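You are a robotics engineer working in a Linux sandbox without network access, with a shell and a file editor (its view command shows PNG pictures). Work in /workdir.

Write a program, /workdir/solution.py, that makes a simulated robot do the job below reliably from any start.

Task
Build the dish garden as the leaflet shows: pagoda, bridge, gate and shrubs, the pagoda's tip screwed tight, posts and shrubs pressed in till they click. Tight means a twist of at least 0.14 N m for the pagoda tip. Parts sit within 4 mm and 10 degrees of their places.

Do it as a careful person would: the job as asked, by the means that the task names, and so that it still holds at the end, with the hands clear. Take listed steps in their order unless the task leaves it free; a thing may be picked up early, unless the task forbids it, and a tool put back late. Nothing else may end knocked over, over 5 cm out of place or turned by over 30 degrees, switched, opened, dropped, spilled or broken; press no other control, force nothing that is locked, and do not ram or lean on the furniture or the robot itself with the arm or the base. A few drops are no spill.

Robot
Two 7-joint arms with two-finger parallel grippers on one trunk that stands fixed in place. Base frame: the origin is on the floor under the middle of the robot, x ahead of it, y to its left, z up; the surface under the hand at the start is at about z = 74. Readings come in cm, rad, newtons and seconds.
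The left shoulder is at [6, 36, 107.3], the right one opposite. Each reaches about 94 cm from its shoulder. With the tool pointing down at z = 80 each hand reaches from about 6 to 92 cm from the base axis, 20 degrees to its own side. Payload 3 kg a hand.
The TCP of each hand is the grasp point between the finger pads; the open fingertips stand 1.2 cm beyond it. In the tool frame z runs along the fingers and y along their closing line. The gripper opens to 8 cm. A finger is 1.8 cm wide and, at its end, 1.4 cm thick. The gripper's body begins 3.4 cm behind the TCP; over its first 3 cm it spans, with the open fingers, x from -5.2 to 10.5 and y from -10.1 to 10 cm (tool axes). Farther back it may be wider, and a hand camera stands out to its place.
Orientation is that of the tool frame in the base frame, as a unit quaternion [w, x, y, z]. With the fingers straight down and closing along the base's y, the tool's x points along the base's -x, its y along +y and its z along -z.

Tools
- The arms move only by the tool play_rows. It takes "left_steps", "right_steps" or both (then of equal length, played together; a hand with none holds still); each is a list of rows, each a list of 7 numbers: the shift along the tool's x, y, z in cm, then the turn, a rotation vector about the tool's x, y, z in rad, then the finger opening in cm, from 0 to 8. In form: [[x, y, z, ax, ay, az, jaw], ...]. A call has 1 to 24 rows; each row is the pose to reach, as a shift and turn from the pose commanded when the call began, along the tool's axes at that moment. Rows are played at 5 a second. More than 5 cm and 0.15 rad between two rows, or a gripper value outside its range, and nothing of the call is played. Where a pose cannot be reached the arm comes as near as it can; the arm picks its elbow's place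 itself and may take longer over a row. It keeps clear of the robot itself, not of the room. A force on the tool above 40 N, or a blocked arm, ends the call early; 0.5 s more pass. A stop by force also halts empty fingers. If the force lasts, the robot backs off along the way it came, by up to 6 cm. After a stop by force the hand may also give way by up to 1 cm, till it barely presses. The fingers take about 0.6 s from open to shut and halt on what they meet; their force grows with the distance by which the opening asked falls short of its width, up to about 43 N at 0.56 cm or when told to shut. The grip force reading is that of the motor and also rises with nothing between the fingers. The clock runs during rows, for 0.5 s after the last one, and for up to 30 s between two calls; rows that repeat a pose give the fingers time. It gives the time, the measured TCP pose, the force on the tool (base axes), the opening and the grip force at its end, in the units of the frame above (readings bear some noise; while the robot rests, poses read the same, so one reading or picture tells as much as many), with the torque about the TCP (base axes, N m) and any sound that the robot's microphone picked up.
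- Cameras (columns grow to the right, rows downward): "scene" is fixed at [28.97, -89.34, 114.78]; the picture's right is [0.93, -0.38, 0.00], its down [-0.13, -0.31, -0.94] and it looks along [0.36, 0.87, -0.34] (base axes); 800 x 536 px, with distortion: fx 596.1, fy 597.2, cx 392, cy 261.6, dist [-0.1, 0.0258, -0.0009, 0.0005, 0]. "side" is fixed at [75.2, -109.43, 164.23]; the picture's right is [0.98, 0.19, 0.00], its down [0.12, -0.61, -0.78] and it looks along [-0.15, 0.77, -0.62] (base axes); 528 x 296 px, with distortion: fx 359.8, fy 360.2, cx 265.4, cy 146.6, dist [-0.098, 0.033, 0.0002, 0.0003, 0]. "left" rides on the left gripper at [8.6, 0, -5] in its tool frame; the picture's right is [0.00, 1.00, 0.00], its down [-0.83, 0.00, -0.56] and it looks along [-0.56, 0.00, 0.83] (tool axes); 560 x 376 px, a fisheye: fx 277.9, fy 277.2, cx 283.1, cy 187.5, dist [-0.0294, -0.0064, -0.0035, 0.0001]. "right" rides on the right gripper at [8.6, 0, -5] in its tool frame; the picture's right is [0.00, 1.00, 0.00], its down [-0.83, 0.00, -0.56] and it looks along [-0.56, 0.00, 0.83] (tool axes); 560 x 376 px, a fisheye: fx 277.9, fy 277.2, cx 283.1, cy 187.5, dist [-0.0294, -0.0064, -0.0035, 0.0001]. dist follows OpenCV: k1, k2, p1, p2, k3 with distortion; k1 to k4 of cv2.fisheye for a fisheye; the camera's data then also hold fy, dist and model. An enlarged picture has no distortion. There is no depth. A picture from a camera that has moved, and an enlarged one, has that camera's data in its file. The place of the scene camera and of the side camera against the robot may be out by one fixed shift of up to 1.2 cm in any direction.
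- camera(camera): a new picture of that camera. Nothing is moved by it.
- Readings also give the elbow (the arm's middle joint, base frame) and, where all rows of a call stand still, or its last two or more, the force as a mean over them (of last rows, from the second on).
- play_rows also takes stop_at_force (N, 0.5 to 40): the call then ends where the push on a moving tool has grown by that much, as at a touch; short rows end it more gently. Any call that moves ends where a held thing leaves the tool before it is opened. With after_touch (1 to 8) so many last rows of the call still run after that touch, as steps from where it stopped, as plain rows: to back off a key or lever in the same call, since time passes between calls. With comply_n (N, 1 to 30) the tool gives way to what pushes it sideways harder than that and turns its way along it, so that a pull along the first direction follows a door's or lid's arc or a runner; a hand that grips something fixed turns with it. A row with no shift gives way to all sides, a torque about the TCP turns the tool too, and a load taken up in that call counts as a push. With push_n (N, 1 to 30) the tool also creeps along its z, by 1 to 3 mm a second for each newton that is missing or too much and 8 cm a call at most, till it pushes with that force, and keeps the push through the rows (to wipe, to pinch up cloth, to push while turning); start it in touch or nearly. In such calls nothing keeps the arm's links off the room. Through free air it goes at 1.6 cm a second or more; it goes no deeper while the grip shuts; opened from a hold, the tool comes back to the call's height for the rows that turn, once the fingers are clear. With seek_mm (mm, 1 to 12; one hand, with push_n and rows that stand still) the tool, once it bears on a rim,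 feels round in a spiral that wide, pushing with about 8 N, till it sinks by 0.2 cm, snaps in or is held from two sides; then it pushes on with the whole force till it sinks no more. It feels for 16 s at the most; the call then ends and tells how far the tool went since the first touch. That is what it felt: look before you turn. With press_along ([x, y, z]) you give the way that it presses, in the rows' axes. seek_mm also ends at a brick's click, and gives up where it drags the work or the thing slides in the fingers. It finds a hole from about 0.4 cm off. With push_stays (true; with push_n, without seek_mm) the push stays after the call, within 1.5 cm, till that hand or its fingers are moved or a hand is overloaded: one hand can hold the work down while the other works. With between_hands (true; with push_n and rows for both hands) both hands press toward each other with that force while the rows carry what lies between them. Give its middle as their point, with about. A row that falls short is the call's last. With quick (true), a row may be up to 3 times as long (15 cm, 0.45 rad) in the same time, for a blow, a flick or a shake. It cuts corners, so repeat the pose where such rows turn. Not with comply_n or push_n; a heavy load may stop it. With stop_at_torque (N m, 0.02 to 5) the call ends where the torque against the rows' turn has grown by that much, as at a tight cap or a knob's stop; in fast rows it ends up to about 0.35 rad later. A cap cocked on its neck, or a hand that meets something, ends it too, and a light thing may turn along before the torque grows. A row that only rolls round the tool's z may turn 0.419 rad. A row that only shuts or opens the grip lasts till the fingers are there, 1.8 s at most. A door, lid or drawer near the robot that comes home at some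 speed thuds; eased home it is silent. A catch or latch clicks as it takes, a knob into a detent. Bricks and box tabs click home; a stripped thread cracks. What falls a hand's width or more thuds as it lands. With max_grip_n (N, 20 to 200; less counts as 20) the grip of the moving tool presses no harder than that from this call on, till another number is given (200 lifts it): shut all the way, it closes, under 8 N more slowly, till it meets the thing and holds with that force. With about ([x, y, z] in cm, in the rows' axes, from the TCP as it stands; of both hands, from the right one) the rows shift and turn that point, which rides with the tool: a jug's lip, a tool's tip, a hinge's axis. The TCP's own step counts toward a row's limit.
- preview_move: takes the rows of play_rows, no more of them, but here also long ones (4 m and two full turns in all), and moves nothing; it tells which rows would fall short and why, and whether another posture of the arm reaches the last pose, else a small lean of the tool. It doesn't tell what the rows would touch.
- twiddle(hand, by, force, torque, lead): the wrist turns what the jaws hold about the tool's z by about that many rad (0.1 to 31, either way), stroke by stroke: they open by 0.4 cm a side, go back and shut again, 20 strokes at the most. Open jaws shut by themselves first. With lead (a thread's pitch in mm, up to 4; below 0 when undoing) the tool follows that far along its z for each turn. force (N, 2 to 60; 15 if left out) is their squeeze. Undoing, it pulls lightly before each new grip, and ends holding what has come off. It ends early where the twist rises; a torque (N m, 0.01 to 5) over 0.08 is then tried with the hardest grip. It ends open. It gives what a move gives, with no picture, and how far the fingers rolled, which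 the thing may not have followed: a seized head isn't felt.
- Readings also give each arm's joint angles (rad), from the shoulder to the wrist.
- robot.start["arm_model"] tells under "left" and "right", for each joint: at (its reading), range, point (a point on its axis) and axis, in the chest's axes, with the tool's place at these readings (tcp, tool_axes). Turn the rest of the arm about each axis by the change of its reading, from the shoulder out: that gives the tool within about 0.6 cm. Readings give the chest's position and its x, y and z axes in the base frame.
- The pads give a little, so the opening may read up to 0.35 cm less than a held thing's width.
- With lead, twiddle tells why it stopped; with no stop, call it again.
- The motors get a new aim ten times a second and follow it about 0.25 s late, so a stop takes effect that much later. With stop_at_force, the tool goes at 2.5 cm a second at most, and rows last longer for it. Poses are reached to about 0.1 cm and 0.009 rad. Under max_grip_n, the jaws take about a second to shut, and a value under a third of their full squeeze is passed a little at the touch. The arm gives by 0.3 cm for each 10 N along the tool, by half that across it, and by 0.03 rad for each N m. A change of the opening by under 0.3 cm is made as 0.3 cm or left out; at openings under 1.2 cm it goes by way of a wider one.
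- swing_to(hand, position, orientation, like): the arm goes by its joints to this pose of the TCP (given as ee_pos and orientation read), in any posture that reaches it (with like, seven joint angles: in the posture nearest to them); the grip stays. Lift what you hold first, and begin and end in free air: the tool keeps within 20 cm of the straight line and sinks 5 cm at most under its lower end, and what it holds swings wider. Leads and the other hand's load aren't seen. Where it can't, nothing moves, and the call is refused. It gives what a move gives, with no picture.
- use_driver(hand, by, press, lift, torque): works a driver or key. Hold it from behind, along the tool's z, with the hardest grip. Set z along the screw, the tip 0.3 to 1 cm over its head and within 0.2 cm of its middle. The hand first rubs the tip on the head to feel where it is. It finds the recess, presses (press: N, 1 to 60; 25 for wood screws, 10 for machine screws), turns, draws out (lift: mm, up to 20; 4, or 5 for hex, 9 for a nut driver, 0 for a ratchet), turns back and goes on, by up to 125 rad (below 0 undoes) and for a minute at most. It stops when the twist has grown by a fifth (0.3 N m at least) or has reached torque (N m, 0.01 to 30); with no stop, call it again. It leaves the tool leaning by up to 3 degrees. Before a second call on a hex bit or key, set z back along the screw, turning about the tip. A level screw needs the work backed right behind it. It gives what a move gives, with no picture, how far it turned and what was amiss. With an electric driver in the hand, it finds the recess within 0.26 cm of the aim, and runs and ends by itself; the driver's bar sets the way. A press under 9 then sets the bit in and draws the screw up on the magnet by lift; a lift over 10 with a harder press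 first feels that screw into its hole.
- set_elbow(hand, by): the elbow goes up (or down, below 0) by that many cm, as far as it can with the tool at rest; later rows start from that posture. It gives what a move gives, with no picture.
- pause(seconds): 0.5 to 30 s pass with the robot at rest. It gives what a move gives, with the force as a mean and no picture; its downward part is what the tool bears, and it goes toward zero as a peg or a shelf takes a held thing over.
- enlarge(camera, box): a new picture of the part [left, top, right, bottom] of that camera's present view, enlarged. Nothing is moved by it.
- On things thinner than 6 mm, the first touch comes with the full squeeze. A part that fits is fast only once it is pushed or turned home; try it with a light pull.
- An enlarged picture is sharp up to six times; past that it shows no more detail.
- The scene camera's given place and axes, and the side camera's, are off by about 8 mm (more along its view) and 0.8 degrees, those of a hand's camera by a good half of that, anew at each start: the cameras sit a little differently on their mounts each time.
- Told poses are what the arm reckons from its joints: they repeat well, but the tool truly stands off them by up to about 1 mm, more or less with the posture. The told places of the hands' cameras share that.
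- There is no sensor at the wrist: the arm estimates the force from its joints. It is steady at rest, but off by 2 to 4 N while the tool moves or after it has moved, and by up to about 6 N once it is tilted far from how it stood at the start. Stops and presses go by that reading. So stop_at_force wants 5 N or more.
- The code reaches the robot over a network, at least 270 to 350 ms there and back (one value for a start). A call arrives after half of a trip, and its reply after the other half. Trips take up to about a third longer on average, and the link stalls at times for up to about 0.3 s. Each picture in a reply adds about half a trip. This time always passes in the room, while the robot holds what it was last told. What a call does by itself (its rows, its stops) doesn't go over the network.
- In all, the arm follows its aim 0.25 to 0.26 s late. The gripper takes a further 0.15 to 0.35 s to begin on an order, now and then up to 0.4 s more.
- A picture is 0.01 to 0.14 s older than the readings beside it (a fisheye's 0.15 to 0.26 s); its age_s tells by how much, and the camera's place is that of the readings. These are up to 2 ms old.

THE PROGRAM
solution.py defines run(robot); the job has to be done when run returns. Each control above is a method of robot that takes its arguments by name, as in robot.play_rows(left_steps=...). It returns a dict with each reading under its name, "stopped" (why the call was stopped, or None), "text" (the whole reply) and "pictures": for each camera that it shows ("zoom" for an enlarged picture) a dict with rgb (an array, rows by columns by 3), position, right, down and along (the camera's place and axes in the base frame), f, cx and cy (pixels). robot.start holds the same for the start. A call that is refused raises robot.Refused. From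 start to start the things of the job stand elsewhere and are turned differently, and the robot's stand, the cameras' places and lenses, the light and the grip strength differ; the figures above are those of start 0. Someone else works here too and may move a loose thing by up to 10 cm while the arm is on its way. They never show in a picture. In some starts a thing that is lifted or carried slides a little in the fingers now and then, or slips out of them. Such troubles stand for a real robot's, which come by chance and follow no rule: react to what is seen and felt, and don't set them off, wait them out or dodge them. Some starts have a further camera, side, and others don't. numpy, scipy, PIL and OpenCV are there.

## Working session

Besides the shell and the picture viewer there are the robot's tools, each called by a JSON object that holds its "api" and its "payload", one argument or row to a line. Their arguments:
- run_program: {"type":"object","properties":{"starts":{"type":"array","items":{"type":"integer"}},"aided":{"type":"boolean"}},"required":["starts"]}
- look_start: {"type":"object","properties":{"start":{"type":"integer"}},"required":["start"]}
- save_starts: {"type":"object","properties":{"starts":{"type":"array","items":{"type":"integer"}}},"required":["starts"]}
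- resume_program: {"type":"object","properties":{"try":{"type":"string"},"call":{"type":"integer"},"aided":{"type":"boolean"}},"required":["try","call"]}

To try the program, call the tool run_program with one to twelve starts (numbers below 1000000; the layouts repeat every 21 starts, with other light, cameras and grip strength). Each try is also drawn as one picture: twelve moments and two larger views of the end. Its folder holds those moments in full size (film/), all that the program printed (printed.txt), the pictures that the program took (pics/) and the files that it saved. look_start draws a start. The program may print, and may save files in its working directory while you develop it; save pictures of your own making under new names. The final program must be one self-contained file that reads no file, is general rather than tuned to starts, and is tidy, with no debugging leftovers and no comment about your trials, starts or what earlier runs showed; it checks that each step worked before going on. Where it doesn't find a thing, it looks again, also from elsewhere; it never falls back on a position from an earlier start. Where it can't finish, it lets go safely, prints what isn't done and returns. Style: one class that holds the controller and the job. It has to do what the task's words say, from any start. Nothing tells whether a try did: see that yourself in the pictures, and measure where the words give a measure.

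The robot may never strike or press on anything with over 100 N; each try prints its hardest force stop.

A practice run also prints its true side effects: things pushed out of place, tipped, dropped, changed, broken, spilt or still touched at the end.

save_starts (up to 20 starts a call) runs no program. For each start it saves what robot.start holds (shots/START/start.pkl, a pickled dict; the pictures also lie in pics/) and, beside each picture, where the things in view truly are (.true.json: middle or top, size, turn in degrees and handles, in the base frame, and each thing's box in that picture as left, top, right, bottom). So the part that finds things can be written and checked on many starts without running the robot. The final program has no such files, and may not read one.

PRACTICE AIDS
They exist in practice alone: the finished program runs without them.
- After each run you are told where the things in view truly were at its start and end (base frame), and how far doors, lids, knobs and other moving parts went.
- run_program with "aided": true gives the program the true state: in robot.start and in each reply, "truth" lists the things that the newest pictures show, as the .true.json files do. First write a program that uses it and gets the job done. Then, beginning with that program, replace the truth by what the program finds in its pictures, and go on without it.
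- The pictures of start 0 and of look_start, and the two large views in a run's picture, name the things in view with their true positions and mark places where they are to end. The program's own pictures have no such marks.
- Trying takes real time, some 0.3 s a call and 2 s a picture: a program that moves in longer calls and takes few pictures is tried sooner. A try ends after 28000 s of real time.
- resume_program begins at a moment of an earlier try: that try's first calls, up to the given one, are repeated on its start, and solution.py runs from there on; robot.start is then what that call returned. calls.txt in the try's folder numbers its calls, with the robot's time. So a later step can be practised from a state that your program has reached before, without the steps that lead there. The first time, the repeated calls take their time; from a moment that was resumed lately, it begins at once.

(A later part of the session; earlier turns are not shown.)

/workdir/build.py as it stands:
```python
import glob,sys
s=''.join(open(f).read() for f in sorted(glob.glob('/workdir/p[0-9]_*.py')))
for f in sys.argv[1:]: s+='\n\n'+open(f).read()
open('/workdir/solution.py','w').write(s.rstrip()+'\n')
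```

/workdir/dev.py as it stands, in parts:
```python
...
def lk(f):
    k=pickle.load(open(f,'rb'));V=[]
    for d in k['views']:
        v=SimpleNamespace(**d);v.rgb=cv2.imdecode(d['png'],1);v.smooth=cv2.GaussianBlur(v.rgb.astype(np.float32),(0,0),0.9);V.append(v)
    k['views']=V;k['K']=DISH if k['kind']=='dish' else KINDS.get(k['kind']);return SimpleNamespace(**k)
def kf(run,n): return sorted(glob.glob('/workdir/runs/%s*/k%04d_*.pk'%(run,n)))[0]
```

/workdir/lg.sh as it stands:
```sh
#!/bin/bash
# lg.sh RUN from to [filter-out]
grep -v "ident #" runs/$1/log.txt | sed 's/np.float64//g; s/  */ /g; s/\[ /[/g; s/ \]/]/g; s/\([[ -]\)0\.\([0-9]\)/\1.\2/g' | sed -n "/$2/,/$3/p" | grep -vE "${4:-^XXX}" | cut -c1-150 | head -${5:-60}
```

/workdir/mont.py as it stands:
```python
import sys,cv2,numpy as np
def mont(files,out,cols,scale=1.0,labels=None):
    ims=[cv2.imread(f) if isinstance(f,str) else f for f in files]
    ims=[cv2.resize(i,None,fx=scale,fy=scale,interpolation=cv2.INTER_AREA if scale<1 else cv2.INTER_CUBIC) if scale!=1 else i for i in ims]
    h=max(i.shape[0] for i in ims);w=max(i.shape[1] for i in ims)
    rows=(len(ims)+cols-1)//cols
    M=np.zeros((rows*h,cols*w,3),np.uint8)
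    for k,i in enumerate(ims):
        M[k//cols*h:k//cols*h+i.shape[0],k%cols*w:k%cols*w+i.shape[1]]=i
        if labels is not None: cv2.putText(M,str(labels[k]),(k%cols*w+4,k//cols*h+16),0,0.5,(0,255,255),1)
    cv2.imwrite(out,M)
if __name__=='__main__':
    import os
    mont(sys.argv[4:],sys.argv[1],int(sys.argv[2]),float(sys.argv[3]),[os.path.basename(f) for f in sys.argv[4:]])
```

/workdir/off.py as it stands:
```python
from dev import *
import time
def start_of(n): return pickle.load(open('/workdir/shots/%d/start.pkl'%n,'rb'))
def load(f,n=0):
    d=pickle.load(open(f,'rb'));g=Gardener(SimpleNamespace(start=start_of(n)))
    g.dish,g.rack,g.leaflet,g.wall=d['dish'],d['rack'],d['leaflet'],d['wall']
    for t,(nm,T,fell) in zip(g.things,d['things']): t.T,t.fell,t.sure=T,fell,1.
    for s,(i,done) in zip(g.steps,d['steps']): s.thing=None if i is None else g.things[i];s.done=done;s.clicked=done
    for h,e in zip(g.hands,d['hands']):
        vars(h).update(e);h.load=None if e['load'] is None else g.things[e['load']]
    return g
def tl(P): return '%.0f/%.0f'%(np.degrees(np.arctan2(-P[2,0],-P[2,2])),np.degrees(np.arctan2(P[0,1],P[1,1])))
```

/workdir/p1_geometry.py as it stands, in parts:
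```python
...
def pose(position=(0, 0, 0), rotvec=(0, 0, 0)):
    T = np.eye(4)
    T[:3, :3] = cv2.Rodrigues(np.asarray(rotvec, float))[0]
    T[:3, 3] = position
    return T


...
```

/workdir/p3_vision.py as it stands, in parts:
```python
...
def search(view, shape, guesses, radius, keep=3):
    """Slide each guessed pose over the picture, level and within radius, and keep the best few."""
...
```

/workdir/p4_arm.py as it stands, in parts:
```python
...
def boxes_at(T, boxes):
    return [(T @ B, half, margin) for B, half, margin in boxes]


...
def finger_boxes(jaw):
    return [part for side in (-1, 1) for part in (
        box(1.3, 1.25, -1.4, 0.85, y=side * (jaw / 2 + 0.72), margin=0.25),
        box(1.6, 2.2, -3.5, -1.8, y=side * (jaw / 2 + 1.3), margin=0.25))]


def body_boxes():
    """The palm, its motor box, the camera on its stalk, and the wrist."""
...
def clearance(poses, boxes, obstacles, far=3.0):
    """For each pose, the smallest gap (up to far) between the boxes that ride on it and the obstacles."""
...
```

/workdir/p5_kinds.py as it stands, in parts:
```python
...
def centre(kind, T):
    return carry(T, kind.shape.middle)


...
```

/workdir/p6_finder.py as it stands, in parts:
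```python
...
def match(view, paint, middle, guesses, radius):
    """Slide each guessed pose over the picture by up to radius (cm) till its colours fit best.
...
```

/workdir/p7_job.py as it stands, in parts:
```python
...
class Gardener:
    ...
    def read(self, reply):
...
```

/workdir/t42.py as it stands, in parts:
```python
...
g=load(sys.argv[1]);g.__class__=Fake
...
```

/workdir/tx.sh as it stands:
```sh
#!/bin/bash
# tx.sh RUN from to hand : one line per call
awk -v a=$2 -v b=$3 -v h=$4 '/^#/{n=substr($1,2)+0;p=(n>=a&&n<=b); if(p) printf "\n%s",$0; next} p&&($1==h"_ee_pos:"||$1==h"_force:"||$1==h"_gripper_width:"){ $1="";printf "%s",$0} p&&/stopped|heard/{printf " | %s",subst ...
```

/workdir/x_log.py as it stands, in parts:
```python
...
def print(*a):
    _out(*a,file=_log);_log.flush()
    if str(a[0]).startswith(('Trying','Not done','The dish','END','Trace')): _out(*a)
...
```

```bash
cd /workdir && ./tx.sh 064_start347 486 495 left; awk '/^#/{n=substr($1,2)+0;p=(n>=488&&n<=494); if(p) printf "\n%s",$1; next} p&&(/^left_joint/||/^left_wrist/||/^right_ee/||/^right_force/||/^heard/||/^t:/){printf " %s",$0}' runs/064_start347/text.txt | sed 's/left_//g; s/, /,/g'; echo; for r in 064_start221 064_start263 064_start284 064_start305 064_start326 062_start242; do echo $r $(grep -E "post plan|press " runs/$r/log.txt | sed -n '/post plan/,$p' | sed 's/  */ /g; s/== #[0-9]* t[0-9]* //' | grep -E "seat|press" | cut -c1-60| tr '\n' ';'); done; ls runs/064_start347/pics | sed -n '1,3p'; ls runs/064_start347 | grep -E "^k0(48|49)"
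```

```text
#486  {'saf': 14} [78.06, -10.79, 83.77] [-0.9, -0.5, 0.6] 1.47
#487  {'saf': 14} [78.01, -10.85, 83.77] [-1.4, -0.1, 0.1] 1.47
#488  {'saf': 5} [78.07, -10.91, 82.21] [0.2, 0.7, 1.5] 1.47 | stopped in row 21 (left hand): the force on the tool changed by as muc
#489  {'saf': 5.5} [78.06, -10.82, 82.22] [0.2, 1.3, 1.6] 1.47 | stopped in row 7 (left hand): the force on the tool changed by as much
#490  {'saf': 37} [78.06, -10.82, 82.22] [2.0, 0.5, 1.4] 1.47
#491  {'saf': 37} [78.1, -10.84, 82.21] [4.8, -2.3, 0.8] 1.47
#492  {'saf': 37} [78.11, -10.87, 82.2] [6.1, -1.7, 0.9] 1.47
#493  {'saf': 37} [78.32, -11.07, 82.02] [-6.8, 4.7, 3.9] 1.47 | heard: snap | stopped in row 12 (left hand): the force on the tool changed by as muc
#494  {} [78.3, -11.09, 82.01] [-0.9, 0.6, -0.5] 3.48
#495  {} [78.58, -11.08, 88.01] [-1.8, 1.7, 0.6] 3.48


#488 t: 1303.8 wrist_torque: [-0.06,0.18,0.05] joint angles: [0.536,1.178,0.065,1.018,-0.037,0.45,-3.208] right_ee_pos: [75.04,-27.68,91.84] right_force: [-2.4,1.1,-0.8]
#489 t: 1306.1 wrist_torque: [-0.04,0.09,0.11] joint angles: [0.529,1.178,0.073,1.014,-0.037,0.459,-3.213] right_ee_pos: [75.04,-27.68,91.84] right_force: [-2.4,1.0,-0.8]
#490 t: 1310.5 wrist_torque: [-0.09,-0.01,0.06] joint angles: [0.527,1.176,0.077,1.016,-0.04,0.457,-3.21] right_ee_pos: [75.04,-27.68,91.84] right_force: [-2.3,1.1,-0.8]
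#491 t: 1315.0 wrist_torque: [-0.06,-0.27,0.1] joint angles: [0.524,1.176,0.08,1.021,-0.047,0.443,-3.206] right_ee_pos: [75.05,-27.69,91.83] right_force: [-2.3,0.9,-0.7]
#492 t: 1319.5 wrist_torque: [0.0,-0.24,0.07] joint angles: [0.522,1.178,0.084,1.019,-0.058,0.443,-3.199] right_ee_pos: [75.05,-27.68,91.83] right_force: [-2.4,0.9,-0.6]
#493 t: 1322.8 wrist_torque: [-0.18,-0.05,0.19] joint angles: [0.52,1.199,0.089,0.988,-0.066,0.452,-3.196] right_ee_pos: [75.01,-27.68,91.88] right_force: [-3.2,1.3,-1.4] heard: snap
#494 t: 1325.1 wrist_torque: [-0.1,-0.15,0.12] joint angles: [0.522,1.194,0.086,0.998,-0.068,0.44,-3.19] right_ee_pos: [75.04,-27.68,91.84] right_force: [-2.9,1.5,-1.5]
064_start221 post plan 0.37 left w1.5 -28/91 seat -28/-143 0.5s;post plan 0.38 left w1.5 -28/-90 seat -28/-143 0.6s; press True calls 3 [ 0.04 -0.08 -0.14];post plan 1.32 right w1.5 28/-120 seat -62/97 0.4s; press True calls 3 [ 0.03 0.06 -0.12];
064_start263 post plan 0.37 left w1.5 -28/91 seat -28/-143 0.5s;post plan 0.38 left w1.5 -28/-90 seat -28/-143 0.5s; press True calls 4 [ 0.06 -0.05 -0.19];post plan 1.31 right w1.5 28/-120 seat -62/97 0.3s; press True calls 3 [ 0.03 0.05 -0.19];
064_start284 post plan 0.37 left w1.5 -28/91 seat -28/-143 0.5s;post plan 0.38 left w1.5 -28/-89 seat -28/-143 0.5s; press True calls 2 [ 0.03 -0.01 -0.12];post plan 1.39 right w1.5 -42/29 seat 48/-83 0.4s; press True calls 3 [ 0.05 0.09 -0.14];
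064_start305 post plan 0.37 left w1.5 -28/90 seat -28/-143 0.5s;post plan 0.38 left w1.5 -28/-90 seat -28/-143 0.5s; press True calls 2 [ 0.05 -0.04 -0.11];post plan 1.30 right w1.5 28/-120 seat -62/97 0.5s; press True calls 3 [ 0. 0.04 -0.13];
064_start326 post plan 0.37 left w1.5 -28/91 seat -28/-143 0.4s;post plan 0.38 left w1.5 -28/-89 seat -28/-143 0.5s; press True calls 4 [ 0.11 -0.05 -0.18];post plan 1.32 right w1.5 28/-120 seat -62/97 0.4s; press True calls 4 [ 0. 0.03 -0.17];
062_start242 post plan 0.37 left w1.5 -28/91 seat -28/-143 0.6s;post plan 0.38 left w1.5 -28/-89 seat -28/-143 0.6s; press True calls 3 [ 0.05 -0.01 -0.15];post plan 1.38 right w1.5 -42/27 seat 48/-83 0.5s;post plan 1.37 right w1.5 -42/25 seat 48/-83 0.5s; press True calls 2 [-0.03 0.05 -0.13];
000_left.json
000_left.png
000_right.json
k0483_held.pk
k0497_check.pk
```

```bash
cd /workdir && cat > t77.py <<'E'
from off import *
import re
fs=sorted(glob.glob('runs/064_start347/s04[78]*_adv.pk'));g=load(fs[-1],11);h=g.hands[0]
txt=open('runs/064_start347/text.txt').read().split('#492 ')[1]
p=eval(re.search(r'left_ee_pos: (.*)',txt)[1]);w,*q=eval(re.search(r'left_orientation: (.*)',txt)[1]);T=pose(p,Rotation.from_quat([*q,w]).as_rotvec())
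for t in g.things:
    if t.name in('railing','deck','red shrub','green shrub'): print(t.name,np.round(centre(t.kind,t.T),1),[round(float(clearance([T],[b],boxes_at(t.T,t.kind.boxes),9)[0]),1) for b in body_boxes()+finger_boxes(1.5)])
n=0;hits=[];depth=[0]*6
for d in sorted(glob.glob('runs/0[3-6]*_start*')):
    try: L=open(d+'/log.txt').read().split('\n');X_=open(d+'/text.txt').read()
    except: continue
    if not any('TRUTH' in l for l in L): continue
    pr=[int(m) for m in re.findall(r"#(\d+) play_rows \{'stop_at_force': 37",X_)];S=set(pr);n+=len(pr)
    rank=lambda k:0 if k-1 not in S else 1+rank(k-1)
    for k in pr: depth[min(5,rank(k))]+=1
    for l in L:
        m=re.match(r'\s*TRUTH #(\d+) (bridge \w+|garden dish|\w+ roof) (\[.*\]) (\S+) (\S+)',l)
        if m and int(m[1]) in S and (int(m[5])>6 or 'dish' in m[2]): hits.append('%s #%s rank %d %s tilt %s'%(d[5:],m[1],rank(int(m[1])),m[2],m[5]))
print(n,depth);print('\n'.join(hits))
E
python3 t77.py
```

```text
deck [80.  -1.7 78.5] [4.5, 5.9, 5.5, 9.0, 9.0, 9.0, 9.0, 3.0, 4.2, 4.8, 6.0]
railing [81.6 -1.4 80.3] [2.0, 3.6, 6.6, 9.0, 9.0, 9.0, 9.0, 4.2, 3.6, 7.2, 7.5]
railing [78.3 -1.9 80.3] [2.0, 3.4, 3.9, 9.0, 9.0, 9.0, 8.6, 2.4, 1.6, 5.0, 5.1]
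red shrub [70.8 -3.9 79.1] [5.5, 4.5, 2.3, 9.0, 9.0, 9.0, 7.4, 7.0, 6.7, 7.2, 6.9]
green shrub [ 71.8 -11.8  79.1] [2.0, 3.5, 2.8, 9.0, 9.0, 9.0, 8.0, 4.7, 4.8, 2.7, 2.3]
green shrub [80.3 10.4 79.1] [9.0, 9.0, 9.0, 9.0, 9.0, 9.0, 9.0, 9.0, 9.0, 9.0, 9.0]
1045 [427, 389, 208, 18, 3, 0]
037_start13 #424 rank 4 garden dish tilt 1
064_start347 #492 rank 2 bridge railing tilt 17
064_start347 #492 rank 2 bridge railing tilt 62
```

```bash
cd /workdir && ./lg.sh 064_start347 "== #733" "debug abort" "reg " 30; ls runs/064_start347 | grep -E "^k0(5[3-9]|6[01])" | tr '\n' ' '; cat > t78.py <<'E'
from dev import *
ims=[]
for n in (540,549,564):
    k=lk(kf('064_start347',n))
    for v in k.views: ims.append(cv2.resize(v.rgb[:,:,::-1],(420,420*v.rgb.shape[0]//v.rgb.shape[1]))[:420])
ims=[cv2.copyMakeBorder(i,0,420-i.shape[0],0,0,0) for i in ims]
cv2.imwrite('v/r347.png',np.vstack([np.hstack(ims[0::2]),np.hstack(ims[1::2])]))
E
python3 t78.py
```

```text
== #733 t2243 railing plan 13.37 left w6.0 -20/-146 rest 26/-171 [51.83 6.87 78.02] ROUGH 7.3s
 confirm #737 railing .92 d [-.05 -.13 -0.] .2
 TRUTH #740 bridge railing [78.3 .6 81.2] -79.0 18
 TRUTH #740 bridge railing [80.7 -1.3 81.] 102.0 32
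 TRUTH #741 bridge railing [73. -.7 77.4] -66.0 90
 #741 l [79.8 -3.23 84.89] F [-2.9 .8 -.2] w .07 | the held thing left the tool; the commanded pose | 
 LOSE #741 railing [80.89 -.25 83.47]
Trying again: the railing slipped out of the fingers.
 TRUTH #742 bridge railing [81.2 -1.4 79.9] 135.0 94
 confirm #744 railing .10 d [-1.36 1.34 -0.] 1.4
 confirm #744 railing .11 d [-1.11 1.34 -0.] 2.2
 reident railing .00
 confirm #745 railing .14 d [-.81 .77 -0.] .2
 confirm #745 railing .14 d [-.6 .9 0.] .1
 reident railing .00
 find_parts #757 [('railing', (0.58))]
== #757 t2390 railing plan 22.34 right w3.0 3/-142 rest 0/0 [77. -30. 75.54] ROUGH 10.8s
 confirm #759 railing .53 d [.53 .12 -0.] 2.2
 confirm #759 railing .54 d [.47 .04 -0.] 1.1
 reident railing .52 [81.29 -1.55 80.17] tilt 93
Trying again: the railing needs another grip.
Trace debug abort at railing
k0536_check.pk k0538_check.pk k0540_check.pk k0545_check.pk k0549_check.pk k0554_check.pk k0556_check.pk k0564_check.pk k0567_check.pk k0572_check.pk k0575_conf.pk k0576_conf.pk k0579_id.pk k0582_id.pk k0586_id.pk k0589_id.pk k0600_id.pk k0603_id.pk 
```

View /workdir/v/r347.png

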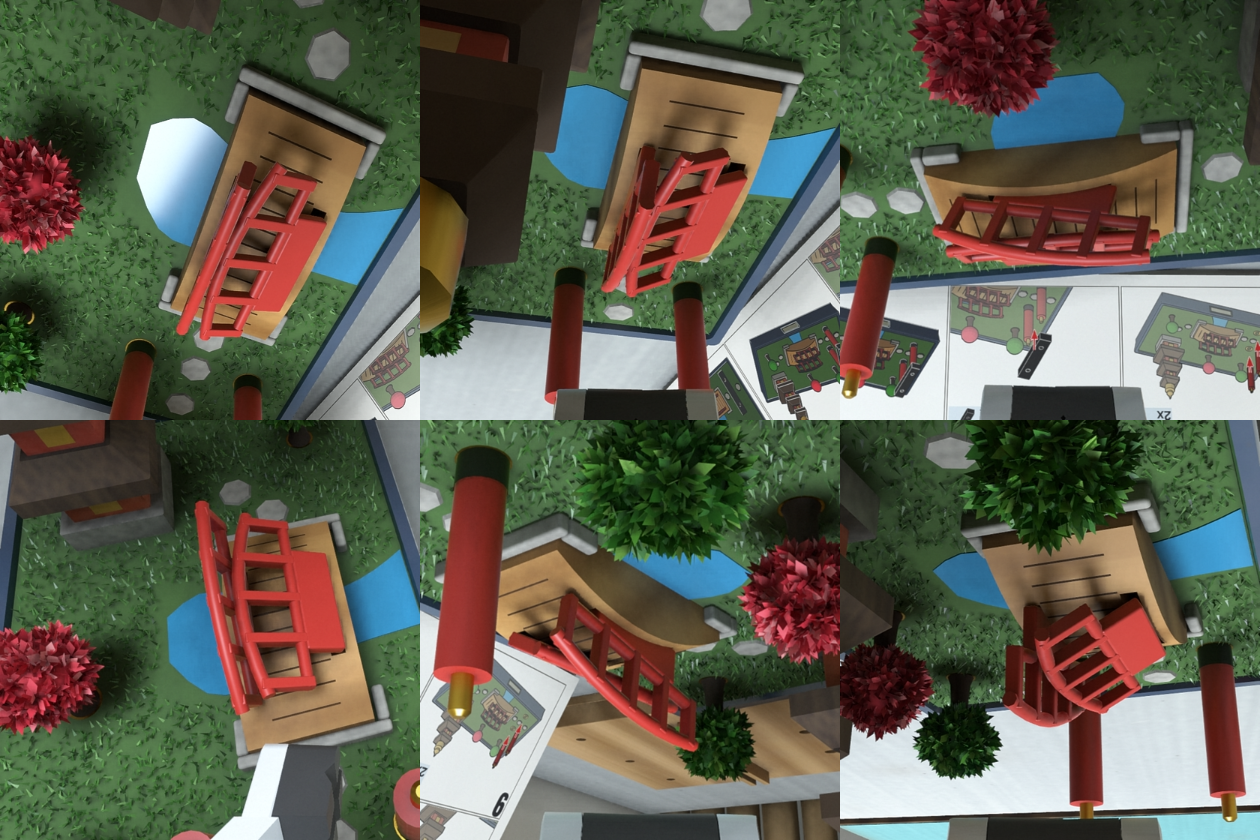

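```bash
cd /workdir && sed -n '/^def identify/,/^def sight_dish/p' p6_finder.py | head -90; sed -n '/    def doubtful/,/    def close_views/p' p7_job.py
```

```text
def identify(view, uv, kind, floors, rests, trust=0.0):
    """The best reading of the view as a part of this kind near the pixel uv, in one of the rests: (merit, pose).

    floors(point, doubt) gives the levels on which something within doubt of a point may lie.
    A shrub's crown alone makes a doubtful find.
    """
    best = (0.0, None)
    for floor, rest in itertools.product(floors(on_level(view, uv, TABLE + 2), 2.5), rests):
        ranked = match(view, kind.paint, kind.shape.middle, poses_at(view, uv, kind, rest, floor), 1 + kind.radius / 3)
        tried, leaning = [], any(rest is lean for lean in kind.leans)
        if ranked and kind.leafy and floor in floors(centre(kind, ranked[0][1]), 0.0):
            best = max(best, (0.48 * filled(view, kind, ranked[0][1]), ranked[0][1]), key=lambda b: b[0])
        for score, T in ranked:
            if score < max(0.35, ranked[0][0] - 0.12, best[0] - 0.25) or len(tried) == 2:
                break
            if all(twist(nearest_alike(kind, T, other), other) > 25 for other in tried):
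                tried.append(T)
                merit, T = refine(view, kind, fit_leaning(view, kind, T) if leaning else T, trust)
                merit -= 0.04 * (rest is not rests[0]) + 0.08 * leaning + 0.3 * edge_on(view, kind, T)
                if floor in floors(centre(kind, T), 0.0):
                    best = max(best, (merit, T), key=lambda b: b[0])
    return best


def screens_in(view, boxes):
    """The solids of those boxes that may show in the view."""
    field = np.degrees(np.arctan(np.hypot(*view.rgb.shape[:2]) / 2 / view.fx)) if view.lens == "pinhole" else 90
    solids = []
    for B, half, margin in boxes:
        toward, size = B[:3, 3] - view.T[:3, 3], np.linalg.norm(half + margin)
        if angle(toward, view.T[:3, 2]) < field + np.degrees(np.arcsin(min(1, size / np.linalg.norm(toward)))):
            solids.append(box_solid(B, half, margin))
    return solids


def table_colour(view):
    points = np.array([(x, y, TABLE) for x in range(40, 58, 2) for y in range(-44, 45, 3)])
    return np.median(sample(view.smooth, project(view, points[in_sight(view, points)])), 0)


def on_table(points, wall):
    return (np.abs(points[..., 0] - 65) < 41) & (points[..., 1] > -64) & (points[..., 1] < wall)


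def find_board(views, kind, colour, level, wall):
    """The pose of the dish or the rack in wide views, or None."""
    best = (0.35, None)
    for view in views:
        for uv in blobs(view, colour, 150, 1200, on_table(view.chart.ground, wall)):
            x, y, _ = on_level(view, uv, TABLE + level)
            guesses = [flat(x, y, TABLE, yaw) for yaw in range(0, 360, 6)]
            for score, T in match(view, kind.paint, Z * level, guesses, 5)[:1]:
                T, share = fit([view], kind.shape, T, (1, 1, 0.05, 0.1, 0.1, 4), 0.8)
                best = max(best, (score * share, T), key=lambda b: b[0])
    return best[1]


def sight_dish(view, T):
    def doubtful(self):
        return [thing for thing in self.loose() if thing.T is None or thing.sure <= thing.kind.proof]

    def examine(self, hand, view, uv, wanted):
        """Take a close look at a patch of colour, and note which of the wanted parts it turns out to be."""
        point = on_level(view, uv, TABLE + 1.5)
        known = screens_in(view, self.thing_boxes(self.deck_step.thing, *self.doubtful()))
        if not wanted or hidden(view.T[:3, 3], point[None], known, -0.3)[0]:
            return
        point = on_level(view, uv, self.floors(point, 0.0)[0] + 1.5)
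        close = self.close_up(hand, point, 2.5 + max(thing.kind.radius for thing in wanted), *self.doubtful())
        fell, uv = any(thing.fell for thing in wanted), project(close, point)[0]
        merit, T, kind = max(((*identify(close, uv, kind, self.floors, likely_rests(kind, fell)), kind)
                              for name, kind in KINDS.items() if any(thing.name == name for thing in wanted)),
                             key=lambda found: found[0])
        if merit > kind.proof - 0.25:
            here = [thing for thing in wanted if thing.T is not None
                    and np.linalg.norm(centre(thing.kind, thing.T) - centre(kind, T)) < 2.5]
            if all(thing.sure < merit for thing in here):
                for thing in here:
                    thing.T = None
                thing = min((t for t in wanted if t.kind is kind), key=lambda t: t.sure * (t.T is not None))
                if thing.T is None or thing.sure < merit:
                    thing.T, thing.sure = unrolled(kind, T), merit
        for thing in wanted:
            if thing.T is None and thing.kind is kind and thing.sure < merit:
                thing.last, thing.sure = centre(kind, T), merit

    def find_rack_parts(self):
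        """Look at the rack's holders for the parts that are not yet known."""
        hand, middle = self.hands[int(self.rack[1, 3] < 0)], carry(self.rack, Z * 4)
        if any(self.watch(hand, middle, spin, 5, 36) for spin in (0, 20, -20)):
            for name, place in RACK_PLACES:
                twins, T = self.loose(name), self.rack @ place
                missing = [thing for thing in twins if thing.T is None]
                if missing and all(thing.T is None or gap(thing.T, T) > 1.5 for thing in twins):
                    missing[0].T = T
                    missing[0].T = missing[0].T if self.confirm(hand, missing[0]) else None

    def move_dish(self, T):
        for step in self.steps:
            if step.thing:
                step.thing.T = T @ inv(self.dish) @ step.thing.T
        self.dish = T

    def close_views(self, hand, step, thing, T):
```

```bash
cd /workdir && for r in 221 263 284 305 326; do echo "$r: $(./lg.sh 064_start$r "== #.*railing" "== #.*red shrub" "confirm|reg |TRUTH" 99 | grep -E "^ plan|lower|seek|Trying|NEAR" | sed 's/\[.*//; s/ [0-9.]*s$//; s/^ plan//' | tr '\n' ';')"; done; ./lg.sh 064_start284 "== #.*deck" "== #.*railing" "confirm|reg " 24
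```

```text
221:  2.15 left w0.5 15/91 rest 16/180 ; .02 right w0.5 -15/0 seat -14/82; lower left .03 ; 3.38 left w0.5 0/91 rest 2/-60 ; 1.01 left w0.5 15/120 seat 16/81; lower left .02 ;
263:  1.75 left w0.5 15/90 seat 15/82; NEAR #293 left arm 3.0 body -.1 ; NEAR #294 left arm 3.0 body -.1 ; lower left .00 ; 3.40 left w0.5 -0/90 rest 2/0 ; 8.29 right w3.9 28/1 hand over 70/-131 ; 5.36 left w0.5 -60/-30 rest 16/180 ; 1.40 left w0.5 15/179 seat 13/81; NEAR #360 left arm 3.0 body -.3 ; NEAR #361 left arm 3.0 body -.3 ; lower left -.01 ;
284:  .48 left w0.5 15/90 seat 17/82; lower left .03 ; 1.10 left w0.5 15/91 seat 15/82; lower left .02 ;
305:  .94 left w0.5 15/90 seat 16/82; lower left .13 ; 3.38 left w0.5 -0/90 rest 2/0 ; .95 left w0.5 15/-180 seat 13/82; lower left .26 ;
326:  .87 left w0.5 15/89 seat 13/82; lower left -.02 ; 3.52 left w0.5 -0/90 rest 2/0 ; 2.36 left w0.5 15/-180 seat 13/82; lower left .07 ;
== #250 t654 deck plan .54 right w5.0 -15/-50 seat -15/82 .2s
 TRUTH #257 bridge deck [51.7 -22.9 79.2] -130.0 0
 held #258 True r .54 w 5.02 d(tool) [.07 .02 -.07] [-.15 .11 .12]
 plan .70 right w5.0 -15/-50 seat -15/82 .0s
 TRUTH #259 bridge deck [80.1 -1.6 83.5] 98.0 0
 TRUTH #260 bridge deck [79.9 -1.5 80.5] 98.0 0
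 held #262 True r .68 l .50 w 4.99 d(tool) [-.08 .06 .03] [.17 -.14 .1]
 lower left .16 [.02 .01] calls 3 F [-.2 -.2 2.]
 TRUTH #270 bridge deck [79.9 -1.5 78.8] 98.0 4
 check #273 True ev .58 fill .92 .90 [-.08 .11 .33] 4.5
 check #276 True ev .50 fill .98 .88 [-.07 .15 .35] 4.5
 check #279 True ev .58 fill .93 .88 [-.08 .17 .35] 4.5
 withdraw left 1
 check #284 True ev .35 fill .00 .88 [-.09 .12 .32] 5.6
Trying again: the deck does not sit well.
== #284 t735 deck plan .67 right w5.0 28/-98 seat 22/-98 .3s
 TRUTH #291 bridge deck [80. -1.4 82.8] 99.0 4
 held #292 True r .57 w 4.99 d(tool) [.16 .01 -.15] [0. 1.32 .05]
 plan .84 right w5.0 28/-99 seat 24/-98 .0s
 held #295 True r .58 l .57 w 4.99 d(tool) [.09 -.04 -.01] [-.01 -.16 .17]
 lower left .01 [-.01 .04] calls 2 F [-1. .3 0.]
 TRUTH #301 bridge deck [79.9 -1.5 78.4] 98.0 0
 check #304 True ev .45 fill .92 .89 [-.1 .08 -.03] .3
== #304 t777 railing plan 4.78 left w0.5 15/91 seat 15/82 1.6s
```

```bash
cd /workdir && python3 build.py && cp p[0-9]_*.py old/c14/ && cp solution.py old/c14/solution_065.py && awk 'length>125' solution.py | wc -l && grep -c -E "Logged|pickle|open\(" solution.py; python3 -c "import ast;t=ast.parse(open('solution.py').read());print([n.name for n in t.body if isinstance(n,ast.ClassDef)])"
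```

```text
0
0
['Setback', 'Gardener']
```

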